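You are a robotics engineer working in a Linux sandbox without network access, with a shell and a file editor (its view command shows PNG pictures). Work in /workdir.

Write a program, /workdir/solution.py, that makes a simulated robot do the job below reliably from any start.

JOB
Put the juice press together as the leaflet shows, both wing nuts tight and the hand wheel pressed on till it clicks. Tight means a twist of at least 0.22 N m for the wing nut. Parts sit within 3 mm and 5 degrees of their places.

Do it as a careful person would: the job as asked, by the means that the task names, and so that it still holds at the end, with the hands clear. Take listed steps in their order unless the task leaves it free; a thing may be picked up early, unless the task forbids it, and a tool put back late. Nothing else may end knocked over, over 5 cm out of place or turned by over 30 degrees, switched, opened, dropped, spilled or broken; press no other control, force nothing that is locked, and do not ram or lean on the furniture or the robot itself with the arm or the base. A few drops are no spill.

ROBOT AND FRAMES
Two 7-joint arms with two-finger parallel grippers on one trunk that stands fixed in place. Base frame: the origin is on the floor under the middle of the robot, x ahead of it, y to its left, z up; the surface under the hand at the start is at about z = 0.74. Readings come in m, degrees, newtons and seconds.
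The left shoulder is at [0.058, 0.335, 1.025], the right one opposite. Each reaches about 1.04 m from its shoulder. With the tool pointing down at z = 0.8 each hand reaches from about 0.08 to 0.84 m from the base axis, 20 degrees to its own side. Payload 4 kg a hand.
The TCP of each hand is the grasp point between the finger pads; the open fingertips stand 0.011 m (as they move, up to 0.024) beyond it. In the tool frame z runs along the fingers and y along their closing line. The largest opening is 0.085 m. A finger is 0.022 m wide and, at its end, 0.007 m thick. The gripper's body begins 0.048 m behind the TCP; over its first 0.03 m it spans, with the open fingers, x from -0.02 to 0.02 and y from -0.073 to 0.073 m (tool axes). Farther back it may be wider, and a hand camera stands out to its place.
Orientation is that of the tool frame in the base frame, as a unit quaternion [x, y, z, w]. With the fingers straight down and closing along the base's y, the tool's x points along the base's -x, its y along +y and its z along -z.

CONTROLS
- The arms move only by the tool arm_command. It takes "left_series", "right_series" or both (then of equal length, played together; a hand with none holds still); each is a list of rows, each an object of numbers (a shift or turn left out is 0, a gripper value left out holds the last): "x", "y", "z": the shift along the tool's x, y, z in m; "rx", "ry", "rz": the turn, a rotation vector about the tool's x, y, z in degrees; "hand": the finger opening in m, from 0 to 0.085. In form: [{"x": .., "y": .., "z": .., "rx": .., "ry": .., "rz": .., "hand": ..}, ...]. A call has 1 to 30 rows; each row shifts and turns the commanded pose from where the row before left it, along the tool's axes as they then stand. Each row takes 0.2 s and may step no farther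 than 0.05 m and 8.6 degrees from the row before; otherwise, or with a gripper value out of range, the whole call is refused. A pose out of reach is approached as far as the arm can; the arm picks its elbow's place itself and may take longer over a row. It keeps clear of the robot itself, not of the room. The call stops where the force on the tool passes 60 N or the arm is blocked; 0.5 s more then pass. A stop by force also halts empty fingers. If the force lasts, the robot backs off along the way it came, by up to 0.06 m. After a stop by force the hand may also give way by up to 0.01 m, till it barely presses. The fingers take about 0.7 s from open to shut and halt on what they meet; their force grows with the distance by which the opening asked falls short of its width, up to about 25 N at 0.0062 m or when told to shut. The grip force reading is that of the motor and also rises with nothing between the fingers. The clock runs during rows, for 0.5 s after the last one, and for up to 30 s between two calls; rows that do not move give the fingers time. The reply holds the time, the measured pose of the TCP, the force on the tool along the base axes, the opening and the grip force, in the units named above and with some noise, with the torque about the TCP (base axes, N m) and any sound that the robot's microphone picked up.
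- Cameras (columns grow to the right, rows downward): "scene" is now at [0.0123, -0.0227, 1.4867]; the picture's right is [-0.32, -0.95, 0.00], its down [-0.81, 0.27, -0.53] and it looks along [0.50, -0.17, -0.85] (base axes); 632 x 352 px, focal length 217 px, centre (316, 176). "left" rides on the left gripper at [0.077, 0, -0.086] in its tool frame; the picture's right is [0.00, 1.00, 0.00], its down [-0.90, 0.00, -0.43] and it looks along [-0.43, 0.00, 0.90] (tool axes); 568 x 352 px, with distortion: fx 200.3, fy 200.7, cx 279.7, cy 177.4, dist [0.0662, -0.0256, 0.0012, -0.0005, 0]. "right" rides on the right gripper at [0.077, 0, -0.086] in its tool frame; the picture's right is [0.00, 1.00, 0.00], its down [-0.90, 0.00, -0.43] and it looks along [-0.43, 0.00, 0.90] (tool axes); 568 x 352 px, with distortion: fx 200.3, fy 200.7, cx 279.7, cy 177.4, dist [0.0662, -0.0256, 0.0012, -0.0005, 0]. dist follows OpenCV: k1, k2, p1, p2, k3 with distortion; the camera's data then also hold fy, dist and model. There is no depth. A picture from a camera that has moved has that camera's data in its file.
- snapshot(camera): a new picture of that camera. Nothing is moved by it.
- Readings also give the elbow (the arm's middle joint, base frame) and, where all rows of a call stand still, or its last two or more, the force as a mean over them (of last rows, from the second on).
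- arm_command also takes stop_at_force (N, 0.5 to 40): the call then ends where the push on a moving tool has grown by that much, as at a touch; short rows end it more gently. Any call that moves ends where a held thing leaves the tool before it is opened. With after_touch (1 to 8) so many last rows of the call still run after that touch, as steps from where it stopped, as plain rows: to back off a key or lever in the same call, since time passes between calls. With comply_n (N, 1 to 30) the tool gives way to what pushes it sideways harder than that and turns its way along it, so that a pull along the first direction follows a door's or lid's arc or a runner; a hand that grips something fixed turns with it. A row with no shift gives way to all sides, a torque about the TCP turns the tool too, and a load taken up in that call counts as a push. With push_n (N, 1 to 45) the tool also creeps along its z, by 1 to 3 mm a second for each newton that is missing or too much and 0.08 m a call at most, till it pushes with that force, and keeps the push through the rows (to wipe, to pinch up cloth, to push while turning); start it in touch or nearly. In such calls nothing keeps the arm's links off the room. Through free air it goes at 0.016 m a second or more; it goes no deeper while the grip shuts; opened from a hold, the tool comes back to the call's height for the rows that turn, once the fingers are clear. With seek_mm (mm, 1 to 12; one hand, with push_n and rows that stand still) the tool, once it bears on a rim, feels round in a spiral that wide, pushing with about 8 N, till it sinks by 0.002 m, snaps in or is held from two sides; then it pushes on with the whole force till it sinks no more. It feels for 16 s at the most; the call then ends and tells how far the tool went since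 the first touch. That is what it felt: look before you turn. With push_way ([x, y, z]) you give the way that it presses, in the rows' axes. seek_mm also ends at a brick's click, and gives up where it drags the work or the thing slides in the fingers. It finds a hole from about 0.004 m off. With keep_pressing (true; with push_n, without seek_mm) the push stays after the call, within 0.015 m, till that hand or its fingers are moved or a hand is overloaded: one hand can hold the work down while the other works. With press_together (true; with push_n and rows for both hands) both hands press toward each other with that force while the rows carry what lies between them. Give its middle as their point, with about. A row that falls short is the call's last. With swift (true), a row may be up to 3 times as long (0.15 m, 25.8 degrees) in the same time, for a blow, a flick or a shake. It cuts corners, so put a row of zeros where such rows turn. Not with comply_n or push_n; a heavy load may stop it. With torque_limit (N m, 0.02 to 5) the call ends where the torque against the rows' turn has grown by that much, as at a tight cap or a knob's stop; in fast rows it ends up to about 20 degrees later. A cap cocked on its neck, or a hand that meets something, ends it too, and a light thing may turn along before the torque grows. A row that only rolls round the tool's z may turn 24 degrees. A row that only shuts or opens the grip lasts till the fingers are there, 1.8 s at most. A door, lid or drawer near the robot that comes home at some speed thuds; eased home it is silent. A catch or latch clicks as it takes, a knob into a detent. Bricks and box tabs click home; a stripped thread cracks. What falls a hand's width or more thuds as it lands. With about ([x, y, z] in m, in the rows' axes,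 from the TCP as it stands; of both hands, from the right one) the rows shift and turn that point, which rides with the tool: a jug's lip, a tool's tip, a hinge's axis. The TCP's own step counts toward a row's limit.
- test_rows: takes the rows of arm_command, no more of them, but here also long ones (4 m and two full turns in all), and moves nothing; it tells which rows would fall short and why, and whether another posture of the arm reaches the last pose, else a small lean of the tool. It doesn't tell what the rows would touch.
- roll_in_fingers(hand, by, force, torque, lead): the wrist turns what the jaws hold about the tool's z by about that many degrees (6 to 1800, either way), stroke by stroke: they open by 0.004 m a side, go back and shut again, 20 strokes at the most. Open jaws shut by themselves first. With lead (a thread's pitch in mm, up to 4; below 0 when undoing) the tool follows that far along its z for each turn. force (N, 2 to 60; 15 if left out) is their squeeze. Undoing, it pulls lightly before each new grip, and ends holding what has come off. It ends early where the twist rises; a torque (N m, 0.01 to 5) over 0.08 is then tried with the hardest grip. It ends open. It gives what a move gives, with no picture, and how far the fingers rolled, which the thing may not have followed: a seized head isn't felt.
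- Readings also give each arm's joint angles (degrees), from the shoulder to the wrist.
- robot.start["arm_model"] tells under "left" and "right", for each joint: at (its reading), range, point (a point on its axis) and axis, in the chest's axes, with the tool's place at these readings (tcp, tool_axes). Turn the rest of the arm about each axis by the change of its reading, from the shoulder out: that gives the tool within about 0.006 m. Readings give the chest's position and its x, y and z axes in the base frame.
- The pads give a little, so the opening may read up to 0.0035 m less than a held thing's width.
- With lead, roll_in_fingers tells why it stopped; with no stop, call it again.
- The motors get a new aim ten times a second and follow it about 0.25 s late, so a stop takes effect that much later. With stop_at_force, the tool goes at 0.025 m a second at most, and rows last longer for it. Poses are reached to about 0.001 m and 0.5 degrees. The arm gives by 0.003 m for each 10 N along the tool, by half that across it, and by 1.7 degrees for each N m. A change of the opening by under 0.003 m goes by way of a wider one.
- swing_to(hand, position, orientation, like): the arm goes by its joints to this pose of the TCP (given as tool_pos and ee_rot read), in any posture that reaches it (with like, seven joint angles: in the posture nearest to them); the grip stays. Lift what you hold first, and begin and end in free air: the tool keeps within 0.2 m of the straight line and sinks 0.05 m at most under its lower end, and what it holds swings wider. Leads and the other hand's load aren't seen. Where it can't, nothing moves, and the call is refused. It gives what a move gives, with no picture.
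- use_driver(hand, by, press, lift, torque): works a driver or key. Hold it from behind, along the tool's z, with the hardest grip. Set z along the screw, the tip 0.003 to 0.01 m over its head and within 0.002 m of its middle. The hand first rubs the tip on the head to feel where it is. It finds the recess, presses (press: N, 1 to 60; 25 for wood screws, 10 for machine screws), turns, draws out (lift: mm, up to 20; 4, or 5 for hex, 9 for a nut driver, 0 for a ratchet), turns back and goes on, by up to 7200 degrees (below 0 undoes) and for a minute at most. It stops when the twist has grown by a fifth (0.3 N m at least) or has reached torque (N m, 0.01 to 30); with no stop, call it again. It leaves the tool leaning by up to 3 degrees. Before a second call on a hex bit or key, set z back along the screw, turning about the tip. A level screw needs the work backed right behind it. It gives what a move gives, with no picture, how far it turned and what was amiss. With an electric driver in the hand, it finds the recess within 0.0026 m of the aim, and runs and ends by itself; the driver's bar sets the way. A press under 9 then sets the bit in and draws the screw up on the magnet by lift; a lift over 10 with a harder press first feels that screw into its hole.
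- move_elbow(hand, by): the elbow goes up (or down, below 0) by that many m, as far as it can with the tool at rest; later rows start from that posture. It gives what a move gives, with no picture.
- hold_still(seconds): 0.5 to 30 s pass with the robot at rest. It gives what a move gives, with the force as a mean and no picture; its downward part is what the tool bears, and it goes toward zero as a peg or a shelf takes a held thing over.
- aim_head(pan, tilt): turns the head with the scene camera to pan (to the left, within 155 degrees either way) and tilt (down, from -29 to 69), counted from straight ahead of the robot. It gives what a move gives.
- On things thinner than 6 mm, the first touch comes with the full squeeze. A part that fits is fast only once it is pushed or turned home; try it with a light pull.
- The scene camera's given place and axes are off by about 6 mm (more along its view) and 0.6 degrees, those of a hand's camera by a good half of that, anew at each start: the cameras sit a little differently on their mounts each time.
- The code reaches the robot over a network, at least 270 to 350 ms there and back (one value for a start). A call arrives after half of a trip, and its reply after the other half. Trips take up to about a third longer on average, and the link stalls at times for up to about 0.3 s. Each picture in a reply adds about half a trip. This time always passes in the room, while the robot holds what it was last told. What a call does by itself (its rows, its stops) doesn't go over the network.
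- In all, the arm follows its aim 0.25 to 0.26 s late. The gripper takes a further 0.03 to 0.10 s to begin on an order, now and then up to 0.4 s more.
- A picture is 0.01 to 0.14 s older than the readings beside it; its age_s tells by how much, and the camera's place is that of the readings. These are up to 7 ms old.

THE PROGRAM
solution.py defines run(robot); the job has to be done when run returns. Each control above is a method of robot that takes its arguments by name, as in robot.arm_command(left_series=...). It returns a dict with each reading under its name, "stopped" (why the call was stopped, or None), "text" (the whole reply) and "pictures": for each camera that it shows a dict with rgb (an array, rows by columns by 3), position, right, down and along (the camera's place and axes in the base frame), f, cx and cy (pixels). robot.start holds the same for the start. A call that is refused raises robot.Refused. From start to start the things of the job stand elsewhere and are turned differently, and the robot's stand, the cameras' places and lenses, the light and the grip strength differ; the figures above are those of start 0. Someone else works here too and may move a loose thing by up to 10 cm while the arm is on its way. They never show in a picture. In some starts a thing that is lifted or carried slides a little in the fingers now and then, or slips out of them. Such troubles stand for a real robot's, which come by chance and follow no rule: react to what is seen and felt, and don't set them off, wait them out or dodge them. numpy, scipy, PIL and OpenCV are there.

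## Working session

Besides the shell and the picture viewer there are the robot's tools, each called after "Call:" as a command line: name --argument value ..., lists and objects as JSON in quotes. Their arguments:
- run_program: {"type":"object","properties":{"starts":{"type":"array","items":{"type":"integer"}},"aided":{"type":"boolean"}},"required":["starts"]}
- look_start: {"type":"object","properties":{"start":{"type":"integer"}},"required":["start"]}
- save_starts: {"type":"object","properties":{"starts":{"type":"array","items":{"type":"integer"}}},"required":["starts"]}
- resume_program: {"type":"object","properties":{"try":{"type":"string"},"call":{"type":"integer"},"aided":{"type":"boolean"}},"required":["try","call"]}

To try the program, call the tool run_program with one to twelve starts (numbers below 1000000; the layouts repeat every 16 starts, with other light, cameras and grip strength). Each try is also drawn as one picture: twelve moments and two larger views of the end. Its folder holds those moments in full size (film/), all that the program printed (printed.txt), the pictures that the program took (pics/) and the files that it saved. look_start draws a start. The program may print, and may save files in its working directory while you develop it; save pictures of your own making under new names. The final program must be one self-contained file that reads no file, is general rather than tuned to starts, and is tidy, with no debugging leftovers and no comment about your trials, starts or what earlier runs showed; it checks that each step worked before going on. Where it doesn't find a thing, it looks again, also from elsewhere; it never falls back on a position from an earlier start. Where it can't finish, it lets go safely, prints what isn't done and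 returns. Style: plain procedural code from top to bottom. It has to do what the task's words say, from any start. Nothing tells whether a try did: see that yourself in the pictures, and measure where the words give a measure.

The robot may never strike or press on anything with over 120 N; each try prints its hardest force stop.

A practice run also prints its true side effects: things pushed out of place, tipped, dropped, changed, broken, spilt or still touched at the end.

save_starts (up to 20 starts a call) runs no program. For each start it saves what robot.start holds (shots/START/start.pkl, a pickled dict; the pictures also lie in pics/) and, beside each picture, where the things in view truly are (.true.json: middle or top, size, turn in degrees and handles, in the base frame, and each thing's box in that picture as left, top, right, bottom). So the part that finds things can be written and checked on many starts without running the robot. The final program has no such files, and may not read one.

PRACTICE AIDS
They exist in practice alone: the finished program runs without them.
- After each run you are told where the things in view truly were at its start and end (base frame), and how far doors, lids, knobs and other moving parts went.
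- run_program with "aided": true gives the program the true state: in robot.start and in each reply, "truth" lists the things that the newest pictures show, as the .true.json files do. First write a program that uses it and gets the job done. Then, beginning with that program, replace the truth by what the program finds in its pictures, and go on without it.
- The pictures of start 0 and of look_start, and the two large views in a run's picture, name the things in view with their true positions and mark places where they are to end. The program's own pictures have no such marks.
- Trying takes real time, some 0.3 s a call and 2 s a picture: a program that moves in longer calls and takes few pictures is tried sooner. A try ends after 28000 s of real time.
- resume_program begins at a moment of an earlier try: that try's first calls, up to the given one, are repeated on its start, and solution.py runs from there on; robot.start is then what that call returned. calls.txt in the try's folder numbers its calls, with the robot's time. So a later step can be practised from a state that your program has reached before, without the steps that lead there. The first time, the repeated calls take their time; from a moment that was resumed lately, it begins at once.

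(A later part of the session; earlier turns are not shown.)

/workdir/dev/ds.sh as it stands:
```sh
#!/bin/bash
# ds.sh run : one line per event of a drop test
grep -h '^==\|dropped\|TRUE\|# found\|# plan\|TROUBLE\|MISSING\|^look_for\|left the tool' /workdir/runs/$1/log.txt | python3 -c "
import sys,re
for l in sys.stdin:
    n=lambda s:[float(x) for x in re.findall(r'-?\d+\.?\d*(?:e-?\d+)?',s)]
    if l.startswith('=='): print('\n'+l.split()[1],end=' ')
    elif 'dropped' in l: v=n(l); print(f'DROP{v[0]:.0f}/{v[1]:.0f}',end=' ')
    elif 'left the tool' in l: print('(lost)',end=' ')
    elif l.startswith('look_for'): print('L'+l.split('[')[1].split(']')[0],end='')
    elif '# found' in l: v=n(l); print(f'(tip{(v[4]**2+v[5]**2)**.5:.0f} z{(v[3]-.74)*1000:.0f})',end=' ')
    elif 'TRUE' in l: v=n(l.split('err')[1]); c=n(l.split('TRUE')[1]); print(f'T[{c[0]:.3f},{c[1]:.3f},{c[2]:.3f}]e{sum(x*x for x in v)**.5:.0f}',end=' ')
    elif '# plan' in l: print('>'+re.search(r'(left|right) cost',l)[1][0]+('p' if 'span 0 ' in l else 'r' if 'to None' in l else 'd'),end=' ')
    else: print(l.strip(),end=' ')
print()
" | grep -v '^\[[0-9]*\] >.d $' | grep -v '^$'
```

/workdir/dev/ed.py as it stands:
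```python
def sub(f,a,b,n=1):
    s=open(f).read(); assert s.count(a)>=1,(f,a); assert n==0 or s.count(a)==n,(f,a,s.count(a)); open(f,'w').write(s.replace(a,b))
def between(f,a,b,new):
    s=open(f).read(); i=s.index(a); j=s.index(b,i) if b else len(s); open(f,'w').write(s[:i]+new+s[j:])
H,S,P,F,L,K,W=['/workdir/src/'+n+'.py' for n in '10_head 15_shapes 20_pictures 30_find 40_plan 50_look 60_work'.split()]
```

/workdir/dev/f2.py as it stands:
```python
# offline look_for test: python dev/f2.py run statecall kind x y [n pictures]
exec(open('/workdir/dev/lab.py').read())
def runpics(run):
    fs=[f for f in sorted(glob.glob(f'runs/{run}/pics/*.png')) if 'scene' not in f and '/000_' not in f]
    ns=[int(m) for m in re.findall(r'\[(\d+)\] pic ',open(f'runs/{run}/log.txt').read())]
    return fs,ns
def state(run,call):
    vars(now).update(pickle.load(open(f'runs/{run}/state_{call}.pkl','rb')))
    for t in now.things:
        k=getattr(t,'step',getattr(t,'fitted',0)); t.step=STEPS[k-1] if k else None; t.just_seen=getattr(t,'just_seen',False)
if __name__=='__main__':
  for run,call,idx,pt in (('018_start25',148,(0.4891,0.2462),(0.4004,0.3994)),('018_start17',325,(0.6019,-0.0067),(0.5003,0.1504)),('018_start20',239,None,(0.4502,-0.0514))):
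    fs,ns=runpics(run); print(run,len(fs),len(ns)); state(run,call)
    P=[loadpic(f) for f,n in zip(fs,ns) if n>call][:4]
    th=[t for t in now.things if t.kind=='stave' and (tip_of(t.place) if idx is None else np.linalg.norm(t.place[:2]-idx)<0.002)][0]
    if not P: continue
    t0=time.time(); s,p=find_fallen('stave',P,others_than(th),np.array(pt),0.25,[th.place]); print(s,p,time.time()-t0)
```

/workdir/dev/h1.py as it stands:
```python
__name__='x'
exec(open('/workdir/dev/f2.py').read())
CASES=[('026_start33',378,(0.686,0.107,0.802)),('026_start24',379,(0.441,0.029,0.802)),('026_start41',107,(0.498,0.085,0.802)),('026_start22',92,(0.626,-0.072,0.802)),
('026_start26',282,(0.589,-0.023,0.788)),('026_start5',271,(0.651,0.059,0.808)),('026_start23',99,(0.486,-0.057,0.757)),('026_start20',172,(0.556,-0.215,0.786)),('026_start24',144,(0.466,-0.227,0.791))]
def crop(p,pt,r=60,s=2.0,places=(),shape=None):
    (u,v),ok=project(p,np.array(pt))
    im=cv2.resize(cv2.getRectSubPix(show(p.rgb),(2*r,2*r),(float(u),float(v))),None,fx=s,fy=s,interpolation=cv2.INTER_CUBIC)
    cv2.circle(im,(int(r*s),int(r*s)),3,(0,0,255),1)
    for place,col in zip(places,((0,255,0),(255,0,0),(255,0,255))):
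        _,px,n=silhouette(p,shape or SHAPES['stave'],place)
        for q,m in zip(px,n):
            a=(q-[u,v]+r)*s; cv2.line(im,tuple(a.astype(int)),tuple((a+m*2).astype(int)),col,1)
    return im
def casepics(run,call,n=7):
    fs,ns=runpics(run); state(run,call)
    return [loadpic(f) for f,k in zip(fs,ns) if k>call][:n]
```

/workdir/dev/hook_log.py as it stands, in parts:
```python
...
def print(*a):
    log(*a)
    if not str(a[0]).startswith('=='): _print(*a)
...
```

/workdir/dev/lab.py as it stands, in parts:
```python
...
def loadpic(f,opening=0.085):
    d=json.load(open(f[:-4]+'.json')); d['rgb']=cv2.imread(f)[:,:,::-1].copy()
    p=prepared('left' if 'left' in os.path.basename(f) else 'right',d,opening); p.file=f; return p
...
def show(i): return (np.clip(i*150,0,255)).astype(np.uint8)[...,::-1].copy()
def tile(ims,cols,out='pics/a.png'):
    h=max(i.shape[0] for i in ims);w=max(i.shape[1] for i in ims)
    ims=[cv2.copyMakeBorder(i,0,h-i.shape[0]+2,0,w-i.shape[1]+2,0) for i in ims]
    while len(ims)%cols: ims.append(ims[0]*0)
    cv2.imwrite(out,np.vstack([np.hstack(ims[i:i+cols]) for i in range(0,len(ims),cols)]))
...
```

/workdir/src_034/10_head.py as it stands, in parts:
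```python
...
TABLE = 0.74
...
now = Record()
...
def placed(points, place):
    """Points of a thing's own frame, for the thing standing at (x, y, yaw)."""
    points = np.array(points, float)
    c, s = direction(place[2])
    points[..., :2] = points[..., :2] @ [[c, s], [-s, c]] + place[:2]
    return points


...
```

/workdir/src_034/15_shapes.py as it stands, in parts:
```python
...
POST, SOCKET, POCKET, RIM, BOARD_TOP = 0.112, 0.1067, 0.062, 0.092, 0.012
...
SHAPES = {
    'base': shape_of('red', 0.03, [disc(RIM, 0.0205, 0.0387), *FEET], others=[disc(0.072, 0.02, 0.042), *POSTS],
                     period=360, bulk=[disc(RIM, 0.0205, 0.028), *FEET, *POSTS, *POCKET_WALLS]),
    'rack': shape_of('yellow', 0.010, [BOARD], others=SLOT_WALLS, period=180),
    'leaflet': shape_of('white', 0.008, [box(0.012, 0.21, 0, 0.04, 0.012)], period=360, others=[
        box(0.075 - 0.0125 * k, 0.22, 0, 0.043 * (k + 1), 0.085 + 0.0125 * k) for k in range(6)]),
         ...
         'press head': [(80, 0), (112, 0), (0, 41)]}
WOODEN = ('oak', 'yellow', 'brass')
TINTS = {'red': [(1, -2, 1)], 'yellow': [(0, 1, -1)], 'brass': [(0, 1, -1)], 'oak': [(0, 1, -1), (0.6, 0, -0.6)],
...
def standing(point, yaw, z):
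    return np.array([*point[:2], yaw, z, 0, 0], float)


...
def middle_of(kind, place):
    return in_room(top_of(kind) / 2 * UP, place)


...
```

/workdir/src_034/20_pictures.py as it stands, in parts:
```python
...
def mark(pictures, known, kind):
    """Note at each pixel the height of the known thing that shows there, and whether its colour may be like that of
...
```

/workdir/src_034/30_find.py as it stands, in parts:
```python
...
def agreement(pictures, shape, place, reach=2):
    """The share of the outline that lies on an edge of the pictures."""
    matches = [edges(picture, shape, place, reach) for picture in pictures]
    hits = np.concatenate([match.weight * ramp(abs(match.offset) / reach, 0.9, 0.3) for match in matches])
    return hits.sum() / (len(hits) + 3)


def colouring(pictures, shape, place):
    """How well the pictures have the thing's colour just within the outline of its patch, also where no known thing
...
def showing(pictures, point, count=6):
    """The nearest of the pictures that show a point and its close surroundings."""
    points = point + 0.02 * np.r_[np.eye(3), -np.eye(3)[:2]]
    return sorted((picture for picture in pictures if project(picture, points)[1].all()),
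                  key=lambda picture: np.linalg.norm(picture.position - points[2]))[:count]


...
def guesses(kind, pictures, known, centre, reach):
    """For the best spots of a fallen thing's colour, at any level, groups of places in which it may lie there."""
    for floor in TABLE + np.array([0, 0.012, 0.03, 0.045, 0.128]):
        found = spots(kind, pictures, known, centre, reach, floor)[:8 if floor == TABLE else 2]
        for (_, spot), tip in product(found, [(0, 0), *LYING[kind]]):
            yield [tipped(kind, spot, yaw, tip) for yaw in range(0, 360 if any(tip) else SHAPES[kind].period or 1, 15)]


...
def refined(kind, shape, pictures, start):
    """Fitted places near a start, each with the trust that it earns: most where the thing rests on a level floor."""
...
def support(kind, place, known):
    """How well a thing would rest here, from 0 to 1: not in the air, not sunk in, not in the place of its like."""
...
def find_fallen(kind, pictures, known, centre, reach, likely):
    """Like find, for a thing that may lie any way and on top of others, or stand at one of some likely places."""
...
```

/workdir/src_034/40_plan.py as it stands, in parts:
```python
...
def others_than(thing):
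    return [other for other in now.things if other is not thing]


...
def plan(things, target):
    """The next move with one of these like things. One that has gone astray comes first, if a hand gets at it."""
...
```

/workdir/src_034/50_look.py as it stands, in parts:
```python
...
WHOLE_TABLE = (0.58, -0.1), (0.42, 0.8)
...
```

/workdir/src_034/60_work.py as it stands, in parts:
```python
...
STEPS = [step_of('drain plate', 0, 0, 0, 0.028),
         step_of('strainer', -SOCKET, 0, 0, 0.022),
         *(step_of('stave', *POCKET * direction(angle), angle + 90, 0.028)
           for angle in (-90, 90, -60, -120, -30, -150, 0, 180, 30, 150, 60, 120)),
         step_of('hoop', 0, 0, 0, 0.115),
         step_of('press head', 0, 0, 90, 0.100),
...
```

View /workdir/pics/a.png

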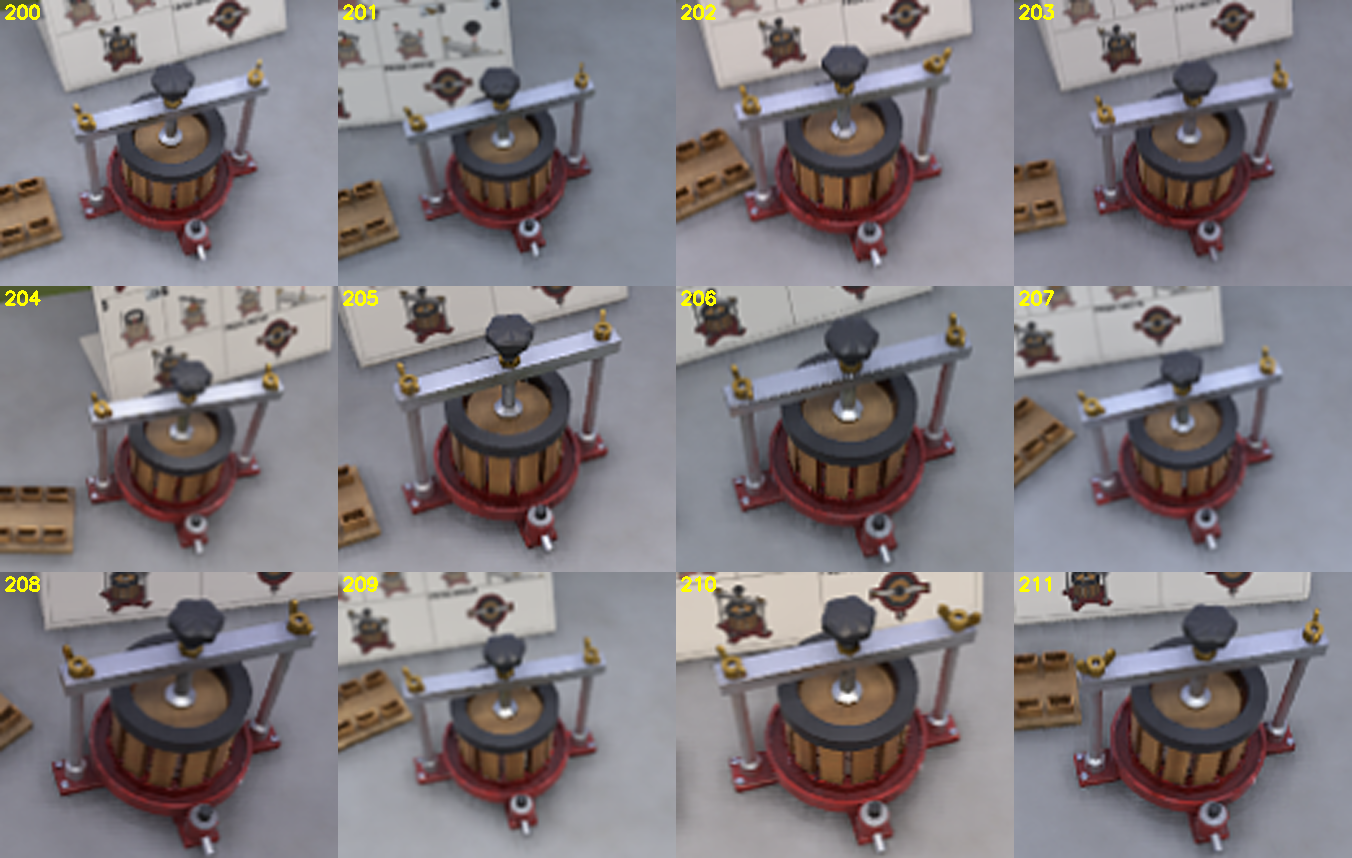

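```bash
cd /workdir; dev/ds.sh 033_start103 | cut -c1-500 | tail -4; dev/ds.sh 033_start107 | cut -c1-500 | tail -4; grep -a 'find_fallen\|TRUE\|MISSING\|look_for' runs/033_start103/log.txt | tail -12 | cut -c1-170; grep -a 'find_fallen\|TRUE\|MISSING\|look_for\|calibrate' runs/033_start107/log.txt | tail -5 | cut -c1-170; cat dev/drop.py dev/e10.py
```

```text
[101] >rd (lost) L115(tip0 z0) T[0.527,-0.072,0.790]e1 >rd 
[242] >rd DROP12/21 L252(tip0 z0) T[0.558,-0.582,0.798]e1 >rd 
[314] >rd DROP24/28 L324# MISSING [  0.5227  -0.5215 164.687    0.74     0.       0.    ] >ld L375# MISSING [ 0.4704 -0.3215  0.0373  0.932   0.      0.    ] >rd 
[173] >rd DROP12/28 L183(tip0 z0) T[0.601,-0.357,0.798]e1 >rd >rd 
[265] >rd DROP10/39 L277(tip0 z0) >rd >rd L303(tip0 z0) >rd 
[340] >ld DROP8/11 L351(tip0 z0) >ld (lost) L367(tip0 z0) >rd 
[394] >rd DROP19/22 L404(tip181 z32) TROUBLE no hand can get at the hand wheel 
   # find_fallen ('press head', 0.87, array([ 0.558 , -0.5812, 80.4168,  0.74  ,  0.    ,  0.    ]), array([ 0.558 , -0.5812,  0.798 ]))
   # TRUE [0.558, -0.582, 0.798] [0.256, 0.099, 0.116] 0 err [0.  0.8 0. ]
look_for wing nut [324] t754 [ 0.4697 -0.3217  0.76  ]
   # find_fallen ('wing nut', 0.05, array([ 0.4645, -0.3245, -6.9371,  0.9331, -5.8453, -2.731 ]), array([ 0.4642, -0.3235,  0.9426]))
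   # find_fallen ('wing nut', 0.02, array([ 0.4716, -0.3219, -6.2041,  0.932 ,  0.    ,  0.    ]), array([ 0.4716, -0.3219,  0.9415]))
   # find_fallen ('wing nut', 0.02, array([ 0.4716, -0.3218, -6.1457,  0.932 ,  0.    ,  0.    ]), array([ 0.4716, -0.3218,  0.9415]))
   # MISSING [  0.5227  -0.5215 164.687    0.74     0.       0.    ]
look_for wing nut [375] t900 [ 0.4703 -0.2095  0.838 ]
   # find_fallen ('wing nut', 0.0, None, False)
   # find_fallen ('wing nut', 0.1, array([  0.2897,   0.4282, 138.502 ,   0.7643,  13.2517,  88.9319]), array([0.2836, 0.4354, 0.7643]))
   # find_fallen ('wing nut', 0.03, array([  0.5035,   0.1786, 162.834 ,   0.7612,  90.    ,   0.    ]), array([0.5063, 0.1877, 0.7612]))
   # MISSING [ 0.4704 -0.3215  0.0373  0.932   0.      0.    ]
   # find_fallen ('wing nut', 0.82, array([ 0.3612,  0.043 , 91.0623,  0.74  ,  0.    ,  0.    ]), array([0.3612, 0.043 , 0.7495]))
look_for hand wheel [404] t949 [ 0.4679 -0.2091  0.76  ]
   # find_fallen ('hand wheel', 0.27, array([  0.5089,  -0.3469, -16.6083,   0.7504,   2.4499,  49.8736]), array([ 0.5183, -0.3502,  0.7587]))
   # find_fallen ('hand wheel', 0.4, array([  0.3706,  -0.1992, 129.2105,   0.766 ,   0.    , 180.    ]), array([ 0.3706, -0.1992,  0.753 ]))
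   # find_fallen ('hand wheel', 0.35, array([  0.3689,  -0.1984, 135.1196,   0.7722,  28.2278, 179.2059]), array([ 0.3691, -0.1987,  0.7592]))

_drop=[None]
_fl=follow
def follow(hand,path,opening=None,**o):
    import sys
    if _drop[0] is None or opening!=0 or sys._getframe(1).f_locals.get('way') is None: return _fl(hand,path,opening,**o)
    f=_drop[0]; _drop[0]=None
    path=np.array(path); k=int(f*(len(path)-1))
    position,frame=now.aim[hand]; rows=[]
    for pose,nf in zip(path[:k+4],axes(path[:k+4])):
        st=np.r_[frame.T@(pose[:3]-position),Rotation.from_matrix(frame.T@nf).as_rotvec(degrees=True)]
        st=st/max(1,np.linalg.norm(st[:3])/.0495,np.linalg.norm(st[3:])/8.5)
        rows.append(dict(zip(ROW,st))); position,frame=pose[:3],nf
    rows[k]['hand']=min(width(hand)+0.008,0.085)
    if len(rows)>30: play(hand,rows[:-8]); rows=rows[-8:]
    play(hand,rows); set_fingers(hand,0)
    log('   # dropped at row',k,'of',len(path),path[k])
    return False

CAP=800
_lf2=look_for
def look_for(thing,point,likely):
    try: return _lf2(thing,point,likely)
    finally:
        for t in now.robot.last_truth:
            if t['name'].endswith(thing.kind[-4:]) and all(np.linalg.norm(middle_of(o.kind,o.place)-t['centre'])>0.004 for o in others_than(thing)):
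                log('   # TRUE',t['centre'],t.get('size'),t.get('tilt'),'err',((middle_of(thing.kind,thing.place)-t['centre'])*1000).round(1))
def quick_nut(way,seek):
    way.put[3]=bearing(way.put[:2]-SHOULDER[way.hand][:2])+330
    set_down(way,4)
    for _ in range(4): play(way.hand,[{'rz':15}]*4,push_n=4,torque_limit=0.2)
    return fast(way.hand)
def lean_test(rng):
    for _ in range(60):
        rest=[t for t in loose_parts('stave') if any(np.linalg.norm(t.place[:2]-s[:2])<0.003 for s in slot_places())]
        i,j=rng.choice(len(rest),2,replace=False); nb,f=rest[i],rest[j]
        n=direction(nb.place[2]+90); n=n*np.sign(n@(now.rack.place[:2]-nb.place[:2]))
        spot=nb.place[:2]+n*rng.uniform(.019,.028)+direction(nb.place[2])*rng.uniform(-.02,.02)
        place=standing(spot,nb.place[2]+rng.normal(0,8),TABLE+0.012)
        way=direct([f],place)
        if not way: continue
        pose=unwound(way.hand,np.r_[spot+n*0.023,TABLE+0.102+fingertip(0),bearing(n),0])
        if spare_reach(way.hand,pose)[0]<0.005: pose=unwound(way.hand,pose+[0,0,0,180,0])
        if spare_reach(way.hand,pose)[0]>0.005: break
    else: return
    now.failed=[]
    if move_part(way,seat) is None:
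        f.place=place; go(way.hand,lifted(pose,0.03),0); shift(way.hand,-0.03*UP,stop_at_force=4)
        shift(way.hand,np.r_[-n*0.02,0],stop_at_force=4); shift(way.hand,0.04*UP)
    log('   # dropped lean 0 0'); look_for(f,middle_of('stave',place),[])
def _run(robot):
    now.robot, now.reply, now.things, now.out, now.failed = robot, robot.start, [], None, []
    now.aim, now.doubt, now.grey = {}, {}, {}
    now.mount = {hand: np.zeros(8) for hand in HANDS}
    take_stock(); clear_base()
    rng=np.random.default_rng(int(now.base.place[0]*1e7)); mode=int(now.base.place[0]*1e7)%3
    print('mode',mode)
    if mode==0:
        fit_part(STEPS[0]); STEPS.pop(1)
        try:
            while now.reply['time']<TMAX and len(loose_parts('stave'))>3:
                lean_test(rng); fit_part(steps_due()[0])
        except (Trouble,now.robot.Refused) as e: print('TROUBLE',e)
    else:
        for k in (13,12,11,10,7,6,5,4): STEPS.pop(k)
        if mode==1: del STEPS[-3:]
        for s in STEPS:
            if s.kind=='wing nut': s.finish=quick_nut
        done=set()
        while steps_due() and now.reply['time']<TMAX:
            s=steps_due()[0]
            if id(s) not in done and s.kind in (('drain plate','strainer','hoop','press head'),('press head','wing nut','hand wheel'))[mode-1]: _drop[0]=rng.uniform(0.1,1)
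            done.add(id(s))
            try: fit_part(s)
            except (Trouble,now.robot.Refused) as e: print('TROUBLE',e); STEPS.remove(s); withdraw()
    withdraw()
TMAX=1050
```

```bash
cd /workdir; export OMP_NUM_THREADS=1; cat > dev/r5.py <<'E'
exec(open('/workdir/dev/h1.py').read())
ims=[]
for run,call,pt in (('033_start103',324,(0.47,-0.30,0.78)),('033_start107',404,(0.38,-0.2,0.76))):
    fs,ns=runpics(run); state(run,call)
    P=[loadpic(f) for f,k in zip(fs,ns) if k>call]
    print(len(P))
    ims+=[cv2.resize(show(p.rgb),None,fx=.8,fy=.8) for p in (P[:4]+P[4:6] if call==324 else P[-3:])]
tile(ims,3)
E
python dev/r5.py
```

```text
34
16
```

View /workdir/pics/a.png

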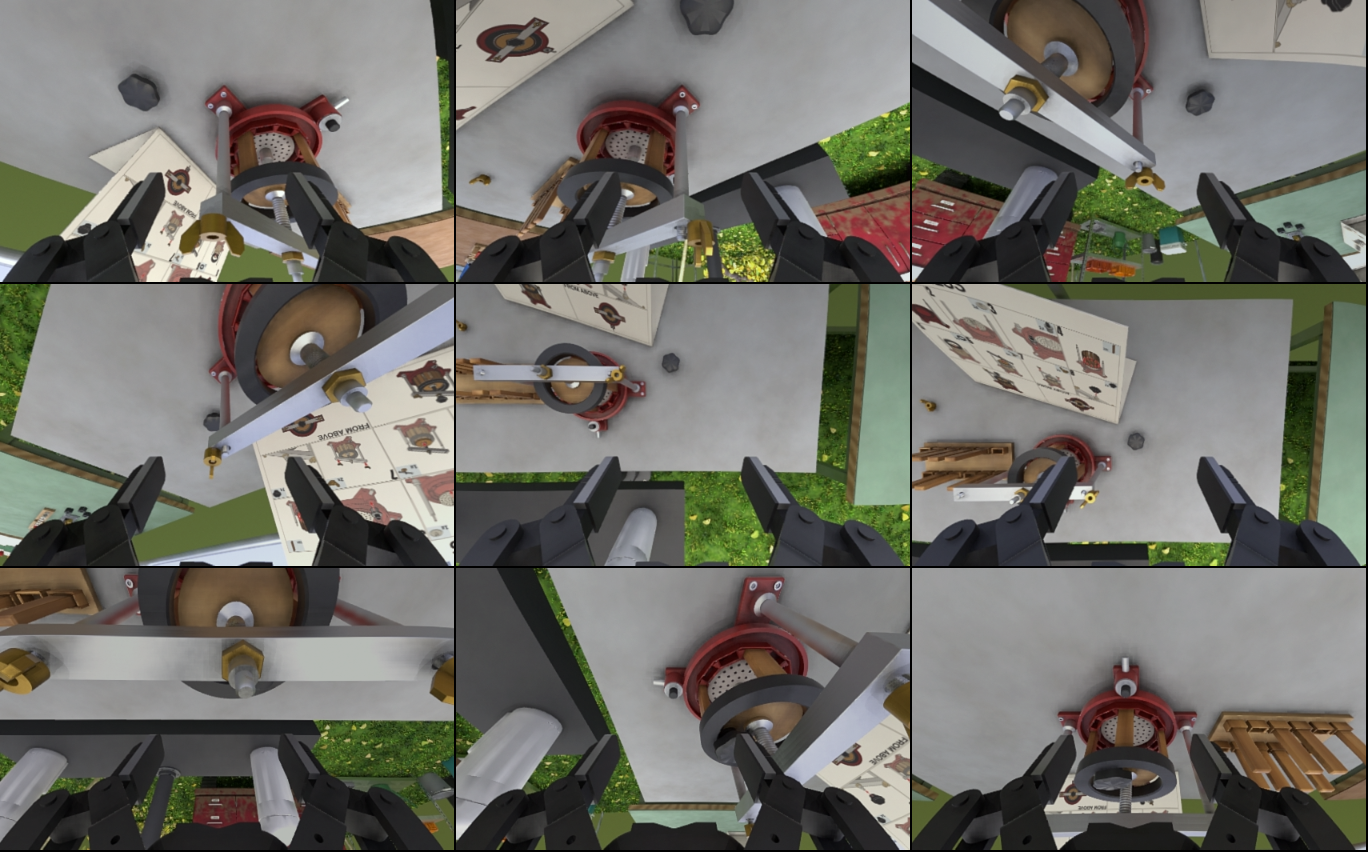

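```bash
cd /workdir; python3 - <<'E'
import re,glob
for f in sorted(glob.glob('runs/0*/log.txt')):
    kind=None; L=open(f,errors='ignore').read().split('\n'); pick=None
    for i,l in enumerate(L):
        m=re.search(r'# plan (.*?) (left|right) cost',l)
        if m: kind=m[1]
        if 'left the tool' in l:
            if any('dropped' in x for x in L[max(0,i-6):i+3]): continue
            m=re.search(r't([\d.]+) +(\S+) +(\w) +(\S+) +(\S+) +(\S+)',l); r=re.search(r'row \d+',l)
            print(f[5:-8],kind,m and m[2],m and m.group(4,5,6),r and r[0])
E
```

```text
011_start11 strainer set_down>go ('363.1', '-212.4', '839.1') row 15
016_start0 wing nut fit_part>let_go ('471.1', '-370.2', '978.9') row 1
016_start13 stave set_down>go ('610.0', '-157.9', '982.3') row 21
018_start17 stave go>travel ('551.1', '-56.7', '979.4') row 1
018_start20 stave go>travel ('520.6', '-182.8', '970.7') row 15
018_start26 wing nut go>travel ('496.1', '-81.8', '919.6') row 8
019_start2 wing nut go>travel ('426.9', '-9.1', '943.3') row 18
021_start31 stave go>travel ('496.5', '-99.0', '904.8') row 19
021_start41 press head go>travel ('623.3', '-297.5', '978.0') row 14
026_start31 stave go>travel ('496.1', '-133.7', '969.6') row 11
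026_start31 stave go>travel ('605.5', '-80.6', '860.7') row 9
026_start41 stave go>travel ('483.4', '-151.2', '922.9') row 12
027_start20 stave go>travel ('440.4', '12.9', '862.9') row 9
027_start41 stave go>travel ('633.8', '121.6', '895.1') row 7
030_start100 hoop go>travel ('592.5', '-430.5', '892.5') row 9
030_start104 strainer go>travel ('364.0', '-211.4', '842.9') row 12
030_start104 press head go>travel ('497.8', '-212.6', '984.3') row 24
030_start110 stave go>travel ('525.9', '-240.2', '984.3') row 15
030_start110 wing nut go>travel ('528.5', '-22.9', '814.5') row 7
030_start111 stave go>travel ('493.7', '-95.4', '985.3') row 12
032_start103 stave go>travel ('517.3', '-100.1', '967.5') row 13
032_start103 stave go>travel ('500.2', '-262.5', '985.6') row 17
032_start103 stave go>travel ('532.5', '-207.2', '986.2') row 12
032_start104 strainer go>travel ('368.9', '113.2', '808.6') row 2
032_start106 strainer go>travel ('461.3', '54.0', '811.6') row 9
033_start103 stave go>travel ('528.6', '-129.7', '940.2') row 13
033_start106 press head move_part>pick_up ('696.0', '-408.0', '811.3') row 1
033_start106 press head bring>move_part ('695.8', '-408.2', '811.8') row 1
033_start107 wing nut go>travel ('358.6', '44.6', '786.8') row 2
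033_start111 press head go>travel ('477.1', '-165.7', '984.8') row 12
```

```bash
cd /workdir; export OMP_NUM_THREADS=1; cat > dev/r6.py <<'E'
exec(open('/workdir/dev/h1.py').read())
run,call='033_start103',324
fs,ns=runpics(run); state(run,call)
P=[loadpic(f) for f,k in zip(fs,ns) if call<k<350]
kind='wing nut'; th=[t for t in now.things if t.kind==kind and t.place[1]<-0.4][0]; known=others_than(th)
mark(P,known,kind); shape=SHAPES[kind]
pl=standing((0.4704,-0.3215),0,0.932)
near=showing(P,middle_of(kind,pl),8); print(len(P),len(near))
best=max([pl+[0,0,y,dz,0,0] for y in range(0,180,15) for dz in (0,.003)],key=lambda p:agreement(near,shape,p,5))
for st in (pl,best):
  for t,p in refined(kind,shape,near,st):
    print(p,t,agreement(near,shape,p),colouring(near,shape,p),support(kind,p,known))
tile([crop(q,middle_of(kind,p),30,4,[p],shape) for q in near],4)
E
python dev/r6.py
```

```text
10 4
[  0.4732  -0.3227  10.2128   0.9298  -7.9221 -11.5433] 0.85 0.4006968067458072 0.05435088829835878 1.0
[ 0.4716 -0.3205 -1.4657  0.932   0.      0.    ] 1 0.29674617877733434 0.04413570821954316 1.0
[  0.4732  -0.3227  10.2128   0.9298  -7.9221 -11.5433] 0.85 0.4006968067458072 0.05435088829835878 1.0
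[ 0.4716 -0.3205 -1.4657  0.932   0.      0.    ] 1 0.29674617877733434 0.04413570821954316 1.0
```

View /workdir/pics/a.png

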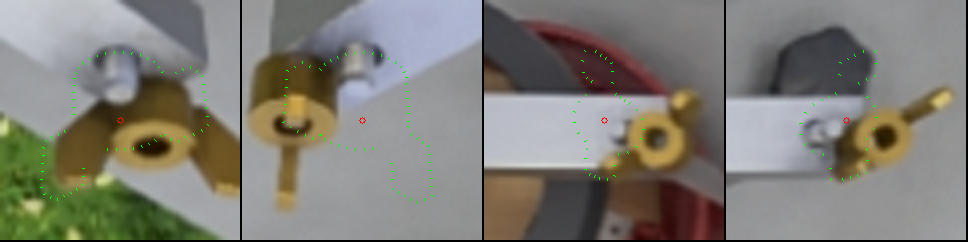

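```bash
cd /workdir; export OMP_NUM_THREADS=1; python3 - <<'E'
exec(open('dev/ed.py').read())
sub(F,"    for floor in TABLE + np.array([0, 0.012, 0.03, 0.045, 0.128]):\n","    for floor in TABLE + np.array(FLOORS + (UPPER_FLOORS if kind in ('wing nut', 'hand wheel') else [])):\n")
sub(S,"WOODEN =","FLOORS = [0, BOARD_TOP, 0.03, 0.045, 0.128]  # where a part may land: table, rack, base, staves\nUPPER_FLOORS = [0.132, 0.187]  # and once they are on, the hoop and the head's bar\nWOODEN =")
E
cat > dev/r7.py <<'E'
exec(open('/workdir/dev/h1.py').read())
ims=[]
for run,call,end,kind in (('033_start103',324,350,'wing nut'),('033_start107',404,999,'hand wheel')):
    fs,ns=runpics(run); state(run,call)
    P=[loadpic(f) for f,k in zip(fs,ns) if call<k<end]
    th=[t for t in now.things if t.kind==kind and (t.place[1]<-0.4 or kind!='wing nut')][0]; known=others_than(th)
    t0=time.time(); s,p=find_fallen(kind,P,known,*WHOLE_TABLE,[th.place]); print(s,p,time.time()-t0)
    t0=time.time(); s,p=find_fallen(kind,P,known,now.base.place[:2],0.25,[th.place]); print(s,p,time.time()-t0)
    ims+=[crop(q,middle_of(kind,p),50,2.6,[p],SHAPES[kind]) for q in showing(P,middle_of(kind,p),5)]
    th.place=p; now.failed=[]
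    try:
        w=plan([th],standing(placed(STEPS[-3].point,now.base.place),0,0.932)); print(w.hand,w.pick,w.target,w.grip)
    except Trouble as e: print(e)
tile(ims,5)
E
python dev/r7.py
```

```text
0.7722220192621018 [  0.4668  -0.3362 131.3236   0.927    0.       0.    ] 12.079691171646118
0.7706962501247712 [  0.4668  -0.3362 131.2911   0.927    0.       0.    ] 11.411056280136108
right [  0.4841  -0.3559   0.9577 131.2911   8.    ] [  0.4     -0.4    131.2911   0.74     0.       0.    ] namespace(span=0.004, opening=0.016, pinch=0.012, deep=0.007, step=180, yaw=0, off=(0.0235, 0))
0.23761475911388114 [  0.4573  -0.3124 139.716    0.766    0.     180.    ] 33.135143756866455
0.3587978070980299 [  0.3678  -0.1992  -0.3358   0.7728   9.6686 175.4046] 30.199498176574707
no hand can get at the hand wheel
```

View /workdir/pics/a.png

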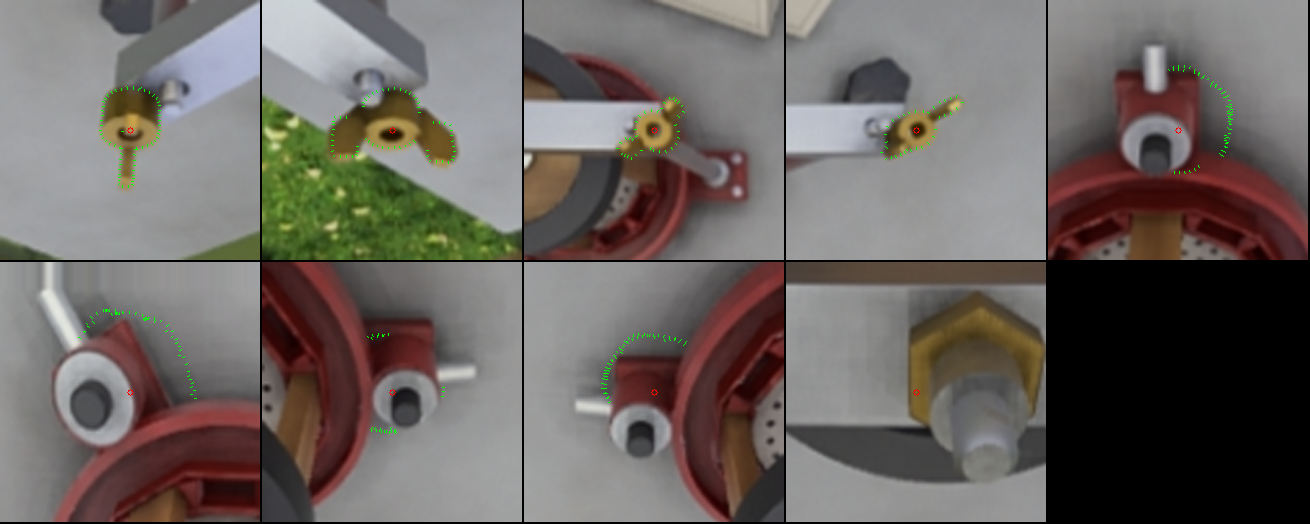

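```bash
cd /workdir; export OMP_NUM_THREADS=1; dev/ds.sh 033_start100 | cut -c1-400 | tail -3;  for r in 021_start41 030_start104 033_start111 033_start106; do echo $r; grep -a -A40 'plan press head' runs/$r/log.txt | grep -a 'left the tool\|look_for press\|# found\|MISSING\|TRUE\|dropped' | cut -c1-130 | head -8; done; grep -a 'look_for press\|find_fallen (.press\|TRUE.*0.256' runs/033_start100/log.txt | cut -c1-160
```

```text
[148] >rd L150(tip0 z0) T[0.407,-0.173,0.757]e1 >rd DROP3/6 L170# MISSING [ 0.4075 -0.1743  6.8204  0.74    0.      0.    ] T[0.356,-0.392,0.014]e776 L204# MISSING [ 0.4637 -0.2108 -0.0288  0.762   0.      0.    ] T[0.356,-0.392,0.014]e794 TROUBLE the strainer is not to be seen 
[304] >rd DROP3/21 L314(tip0 z1) T[0.556,-0.580,0.749]e0 >rd 
[364] >rd DROP20/26 (lost) L376# MISSING [  0.7018  -0.4987 117.1277   0.74     0.       0.    ] T[0.532,-0.250,0.862]e308 L413# MISSING [ 0.5704 -0.2108 89.9712  0.84    0.      0.    ] T[0.532,-0.250,0.862]e66 TROUBLE the press head is not to be seen 
021_start41
  [251] t584.4 go>travel r 623.3 -297.5 978.0 y167.5 l0.0 s-0.2 F[-0.7,1.1,0.4] T[-0.1,-0.05,-0.02] w0.0 q[-3,38,-12,65,7,77,-21] 
look_for press head [251] t584 [ 0.6234 -0.298   0.76  ]
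   # found [ 0.5936 -0.4258 73.6467  0.74    0.      0.    ]
030_start104
  [426] t1044.3 go>travel r 497.8 -212.6 984.3 y223.5 l-0.2 s0.4 F[0.0,0.6,0.2] T[-0.01,0.05,0.02] w0.0 q[10,23,-7,90,3,67,26]  ro
look_for press head [426] t1044 [ 0.4975 -0.2124  0.76  ]
033_start111
   # dropped at row 9 of 22 [  0.6061  -0.2995   0.8674 206.0261  -0.0186]
look_for press head [173] t376 [ 0.579  -0.2751  0.76  ]
   # found [ 0.6087 -0.3042 36.423   0.74    0.      0.    ]
   # TRUE [0.609, -0.305, 0.798] [0.256, 0.099, 0.116] 0 err [-0.3  0.8  0. ]
  [190] t426.9 go>travel r 477.1 -165.7 984.8 y266.8 l-0.0 s0.6 F[-0.8,0.3,-0.1] T[-0.03,0.02,0.01] w0.0 q[35,22,19,92,-7,67,72]  
look_for press head [191] t428 [ 0.478  -0.1661  0.76  ]
look_for press head [248] t650 [ 0.5992 -0.3005  0.8091]
   # found [ 0.6013 -0.2974 29.6178  0.74    0.      0.    ]
033_start106
   # dropped at row 5 of 11 [  0.6436  -0.2894   0.982  260.46    -7.8781]
look_for press head [193] t394 [ 0.5881 -0.2312  0.76  ]
look_for press head [253] t601 [ 0.7422 -0.3337  0.7729]
look_for press head [299] t763 [ 0.7428 -0.3282  0.7729]
look_for press head [352] t941 [ 0.7426 -0.3278  0.7729]
look_for press head [398] t1105 [ 0.7389 -0.3259  0.7729]
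look_for press head [455] t1289 [ 0.6991 -0.4008  0.8188]
  [537] t1570.7 move_part>pick_up r 696.0 -408.0 811.3 y30.9 l-14.9 s-0.2 F[0.8,0.0,-1.0] T[0.0,0.02,0.02] w0.1 q[10,76,64,32,-50,
look_for press head [376] t913 [ 0.483 -0.298  0.76 ]
   # find_fallen ('press head', 0.2, array([  0.5322,  -0.0148, 118.9241,   0.7946, 112.    ,   0.    ]), array([0.5793, 0.0112, 0.7729]))
   # find_fallen ('press head', 0.21, array([ 0.5831,  0.0118, 78.3241,  0.752 ,  0.    ,  0.    ]), array([0.5831, 0.0118, 0.81  ]))
   # find_fallen ('press head', 0.17, array([ 0.5813,  0.0111, 77.9096,  0.752 ,  0.    ,  0.    ]), array([0.5813, 0.0111, 0.81  ]))
   # TRUE [0.532, -0.25, 0.862] [0.256, 0.099, 0.116] 44 err [ 169.8 -248.7  -64. ]
look_for press head [413] t1038 [ 0.5704 -0.2108  0.838 ]
   # find_fallen ('press head', 0.16, array([  0.6028,  -0.0402, 269.1244,   0.7946, 112.    ,   0.    ]), array([ 0.549 , -0.0394,  0.7729]))
   # find_fallen ('press head', 0.18, array([ 0.5849,  0.0012, 76.9257,  0.752 ,  0.    ,  0.    ]), array([0.5849, 0.0012, 0.81  ]))
   # find_fallen ('press head', 0.15, array([  0.5657,   0.1741, 256.7744,   0.7841,   0.    ,  41.    ]), array([0.557 , 0.137 , 0.8279]))
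   # TRUE [0.532, -0.25, 0.862] [0.256, 0.099, 0.116] 44 err [38.4 39.2 36. ]
```

```bash
cd /workdir; export OMP_NUM_THREADS=1; cat > dev/r8.py <<'E'
exec(open('/workdir/dev/h1.py').read())
ims=[]
for run,call in (('033_start100',376),('033_start100',413),('030_start104',426),('033_start111',191)):
    fs,ns=runpics(run); state(run,call)
    P=[loadpic(f) for f,k in zip(fs,ns) if k>call][:4]
    ims+=[crop(p,(*now.base.place[:2],0.86),150,1.1) for p in P]
tile(ims,4)
E
python dev/r8.py; grep -a -A300 'look_for press head \[426\]' runs/030_start104/log.txt | grep -a 'find_fallen\|found\|MISSING\|TRUE\|TROUBLE\|plan\|Stopped' | cut -c1-150 | head;  grep -a -A300 'look_for press head \[191\]' runs/033_start111/log.txt | grep -a 'find_fallen\|found\|MISSING\|TRUE\|TROUBLE\|plan\|Stopped' | cut -c1-150 | head
```

```text
   # find_fallen ('press head', 0.16, array([  0.6031,  -0.0986, 208.5773,   0.7973,  79.6464,  -2.1328]), array([ 0.5771, -0.0478,  0.8077]))
   # find_fallen ('press head', 0.26, array([  0.5618,  -0.1341, 110.3963,   0.7721,   0.    ,  41.    ]), array([ 0.5486, -0.0984,  0.8159]))
   # find_fallen ('press head', 0.24, array([  0.5694,  -0.1459, 268.5656,   0.7883,  80.    ,   0.    ]), array([ 0.5123, -0.1445,  0.7983]))
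   # MISSING [ 0.5814 -0.5018 83.8585  0.74    0.      0.    ]
   # find_fallen ('press head', 0.13, array([  0.5009,  -0.0312, 267.8664,   0.8246, 112.    ,   0.    ]), array([ 0.4472, -0.0292,  0.8029]))
   # find_fallen ('press head', 0.85, array([ 0.5817, -0.1236, 75.3243,  0.74  ,  0.    ,  0.    ]), array([ 0.5817, -0.1236,  0.798 ]))
   # find_fallen ('press head', 0.87, array([ 0.5817, -0.1236, 75.3733,  0.74  ,  0.    ,  0.    ]), array([ 0.5817, -0.1236,  0.798 ]))
   # found [ 0.5817 -0.1236 75.3733  0.74    0.      0.    ]
   # plan press head right cost 0.25 span 0.026 from [ 0.5817 -0.1236 75.3733  0.74    0.      0.    ] to [ 0.4703 -0.2101 90.0193  0.84    0.      0.
   # plan wing nut right cost 0.42 span 0.0185 from [ 0.4597 -0.461   3.3116  0.74    0.      0.    ] to [ 0.4703 -0.3221  0.0193  0.932   0.      0. 
   # find_fallen ('press head', 0.31, array([  0.5521,  -0.2553, 136.3705,   0.74  ,   0.    ,   0.    ]), array([ 0.5521, -0.2553,  0.798 ]))
   # find_fallen ('press head', 0.34, array([  0.5568,  -0.2577, 331.7046,   0.7721,   0.    ,  41.    ]), array([ 0.5903, -0.2757,  0.8159]))
   # find_fallen ('press head', 0.34, array([  0.5568,  -0.2577, 331.7049,   0.7721,   0.    ,  41.    ]), array([ 0.5903, -0.2757,  0.8159]))
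   # find_fallen ('press head', 0.39, array([  0.5557,  -0.2561, 332.1462,   0.7682,   2.4837,  35.1551]), array([ 0.5841, -0.2738,  0.8156]))
   # found [  0.5557  -0.2561 332.1462   0.7682   2.4837  35.1551]
   # TRUE [0.575, -0.273, 0.813] [0.256, 0.099, 0.116] 28 err [ 9.1 -0.8  2.6]
   # plan press head right cost 1.36 span 0.026 from [  0.5557  -0.2561 332.1462   0.7682   2.4837  35.1551] to None pick [  0.5971  -0.2816   0.8454 
   # find_fallen ('press head', 0.76, array([ 0.6013, -0.2974, 29.6178,  0.74  ,  0.    ,  0.    ]), array([ 0.6013, -0.2974,  0.798 ]))
   # found [ 0.6013 -0.2974 29.6178  0.74    0.      0.    ]
   # TRUE [0.601, -0.298, 0.798] [0.256, 0.099, 0.116] 0 err [0.3 0.6 0. ]
```

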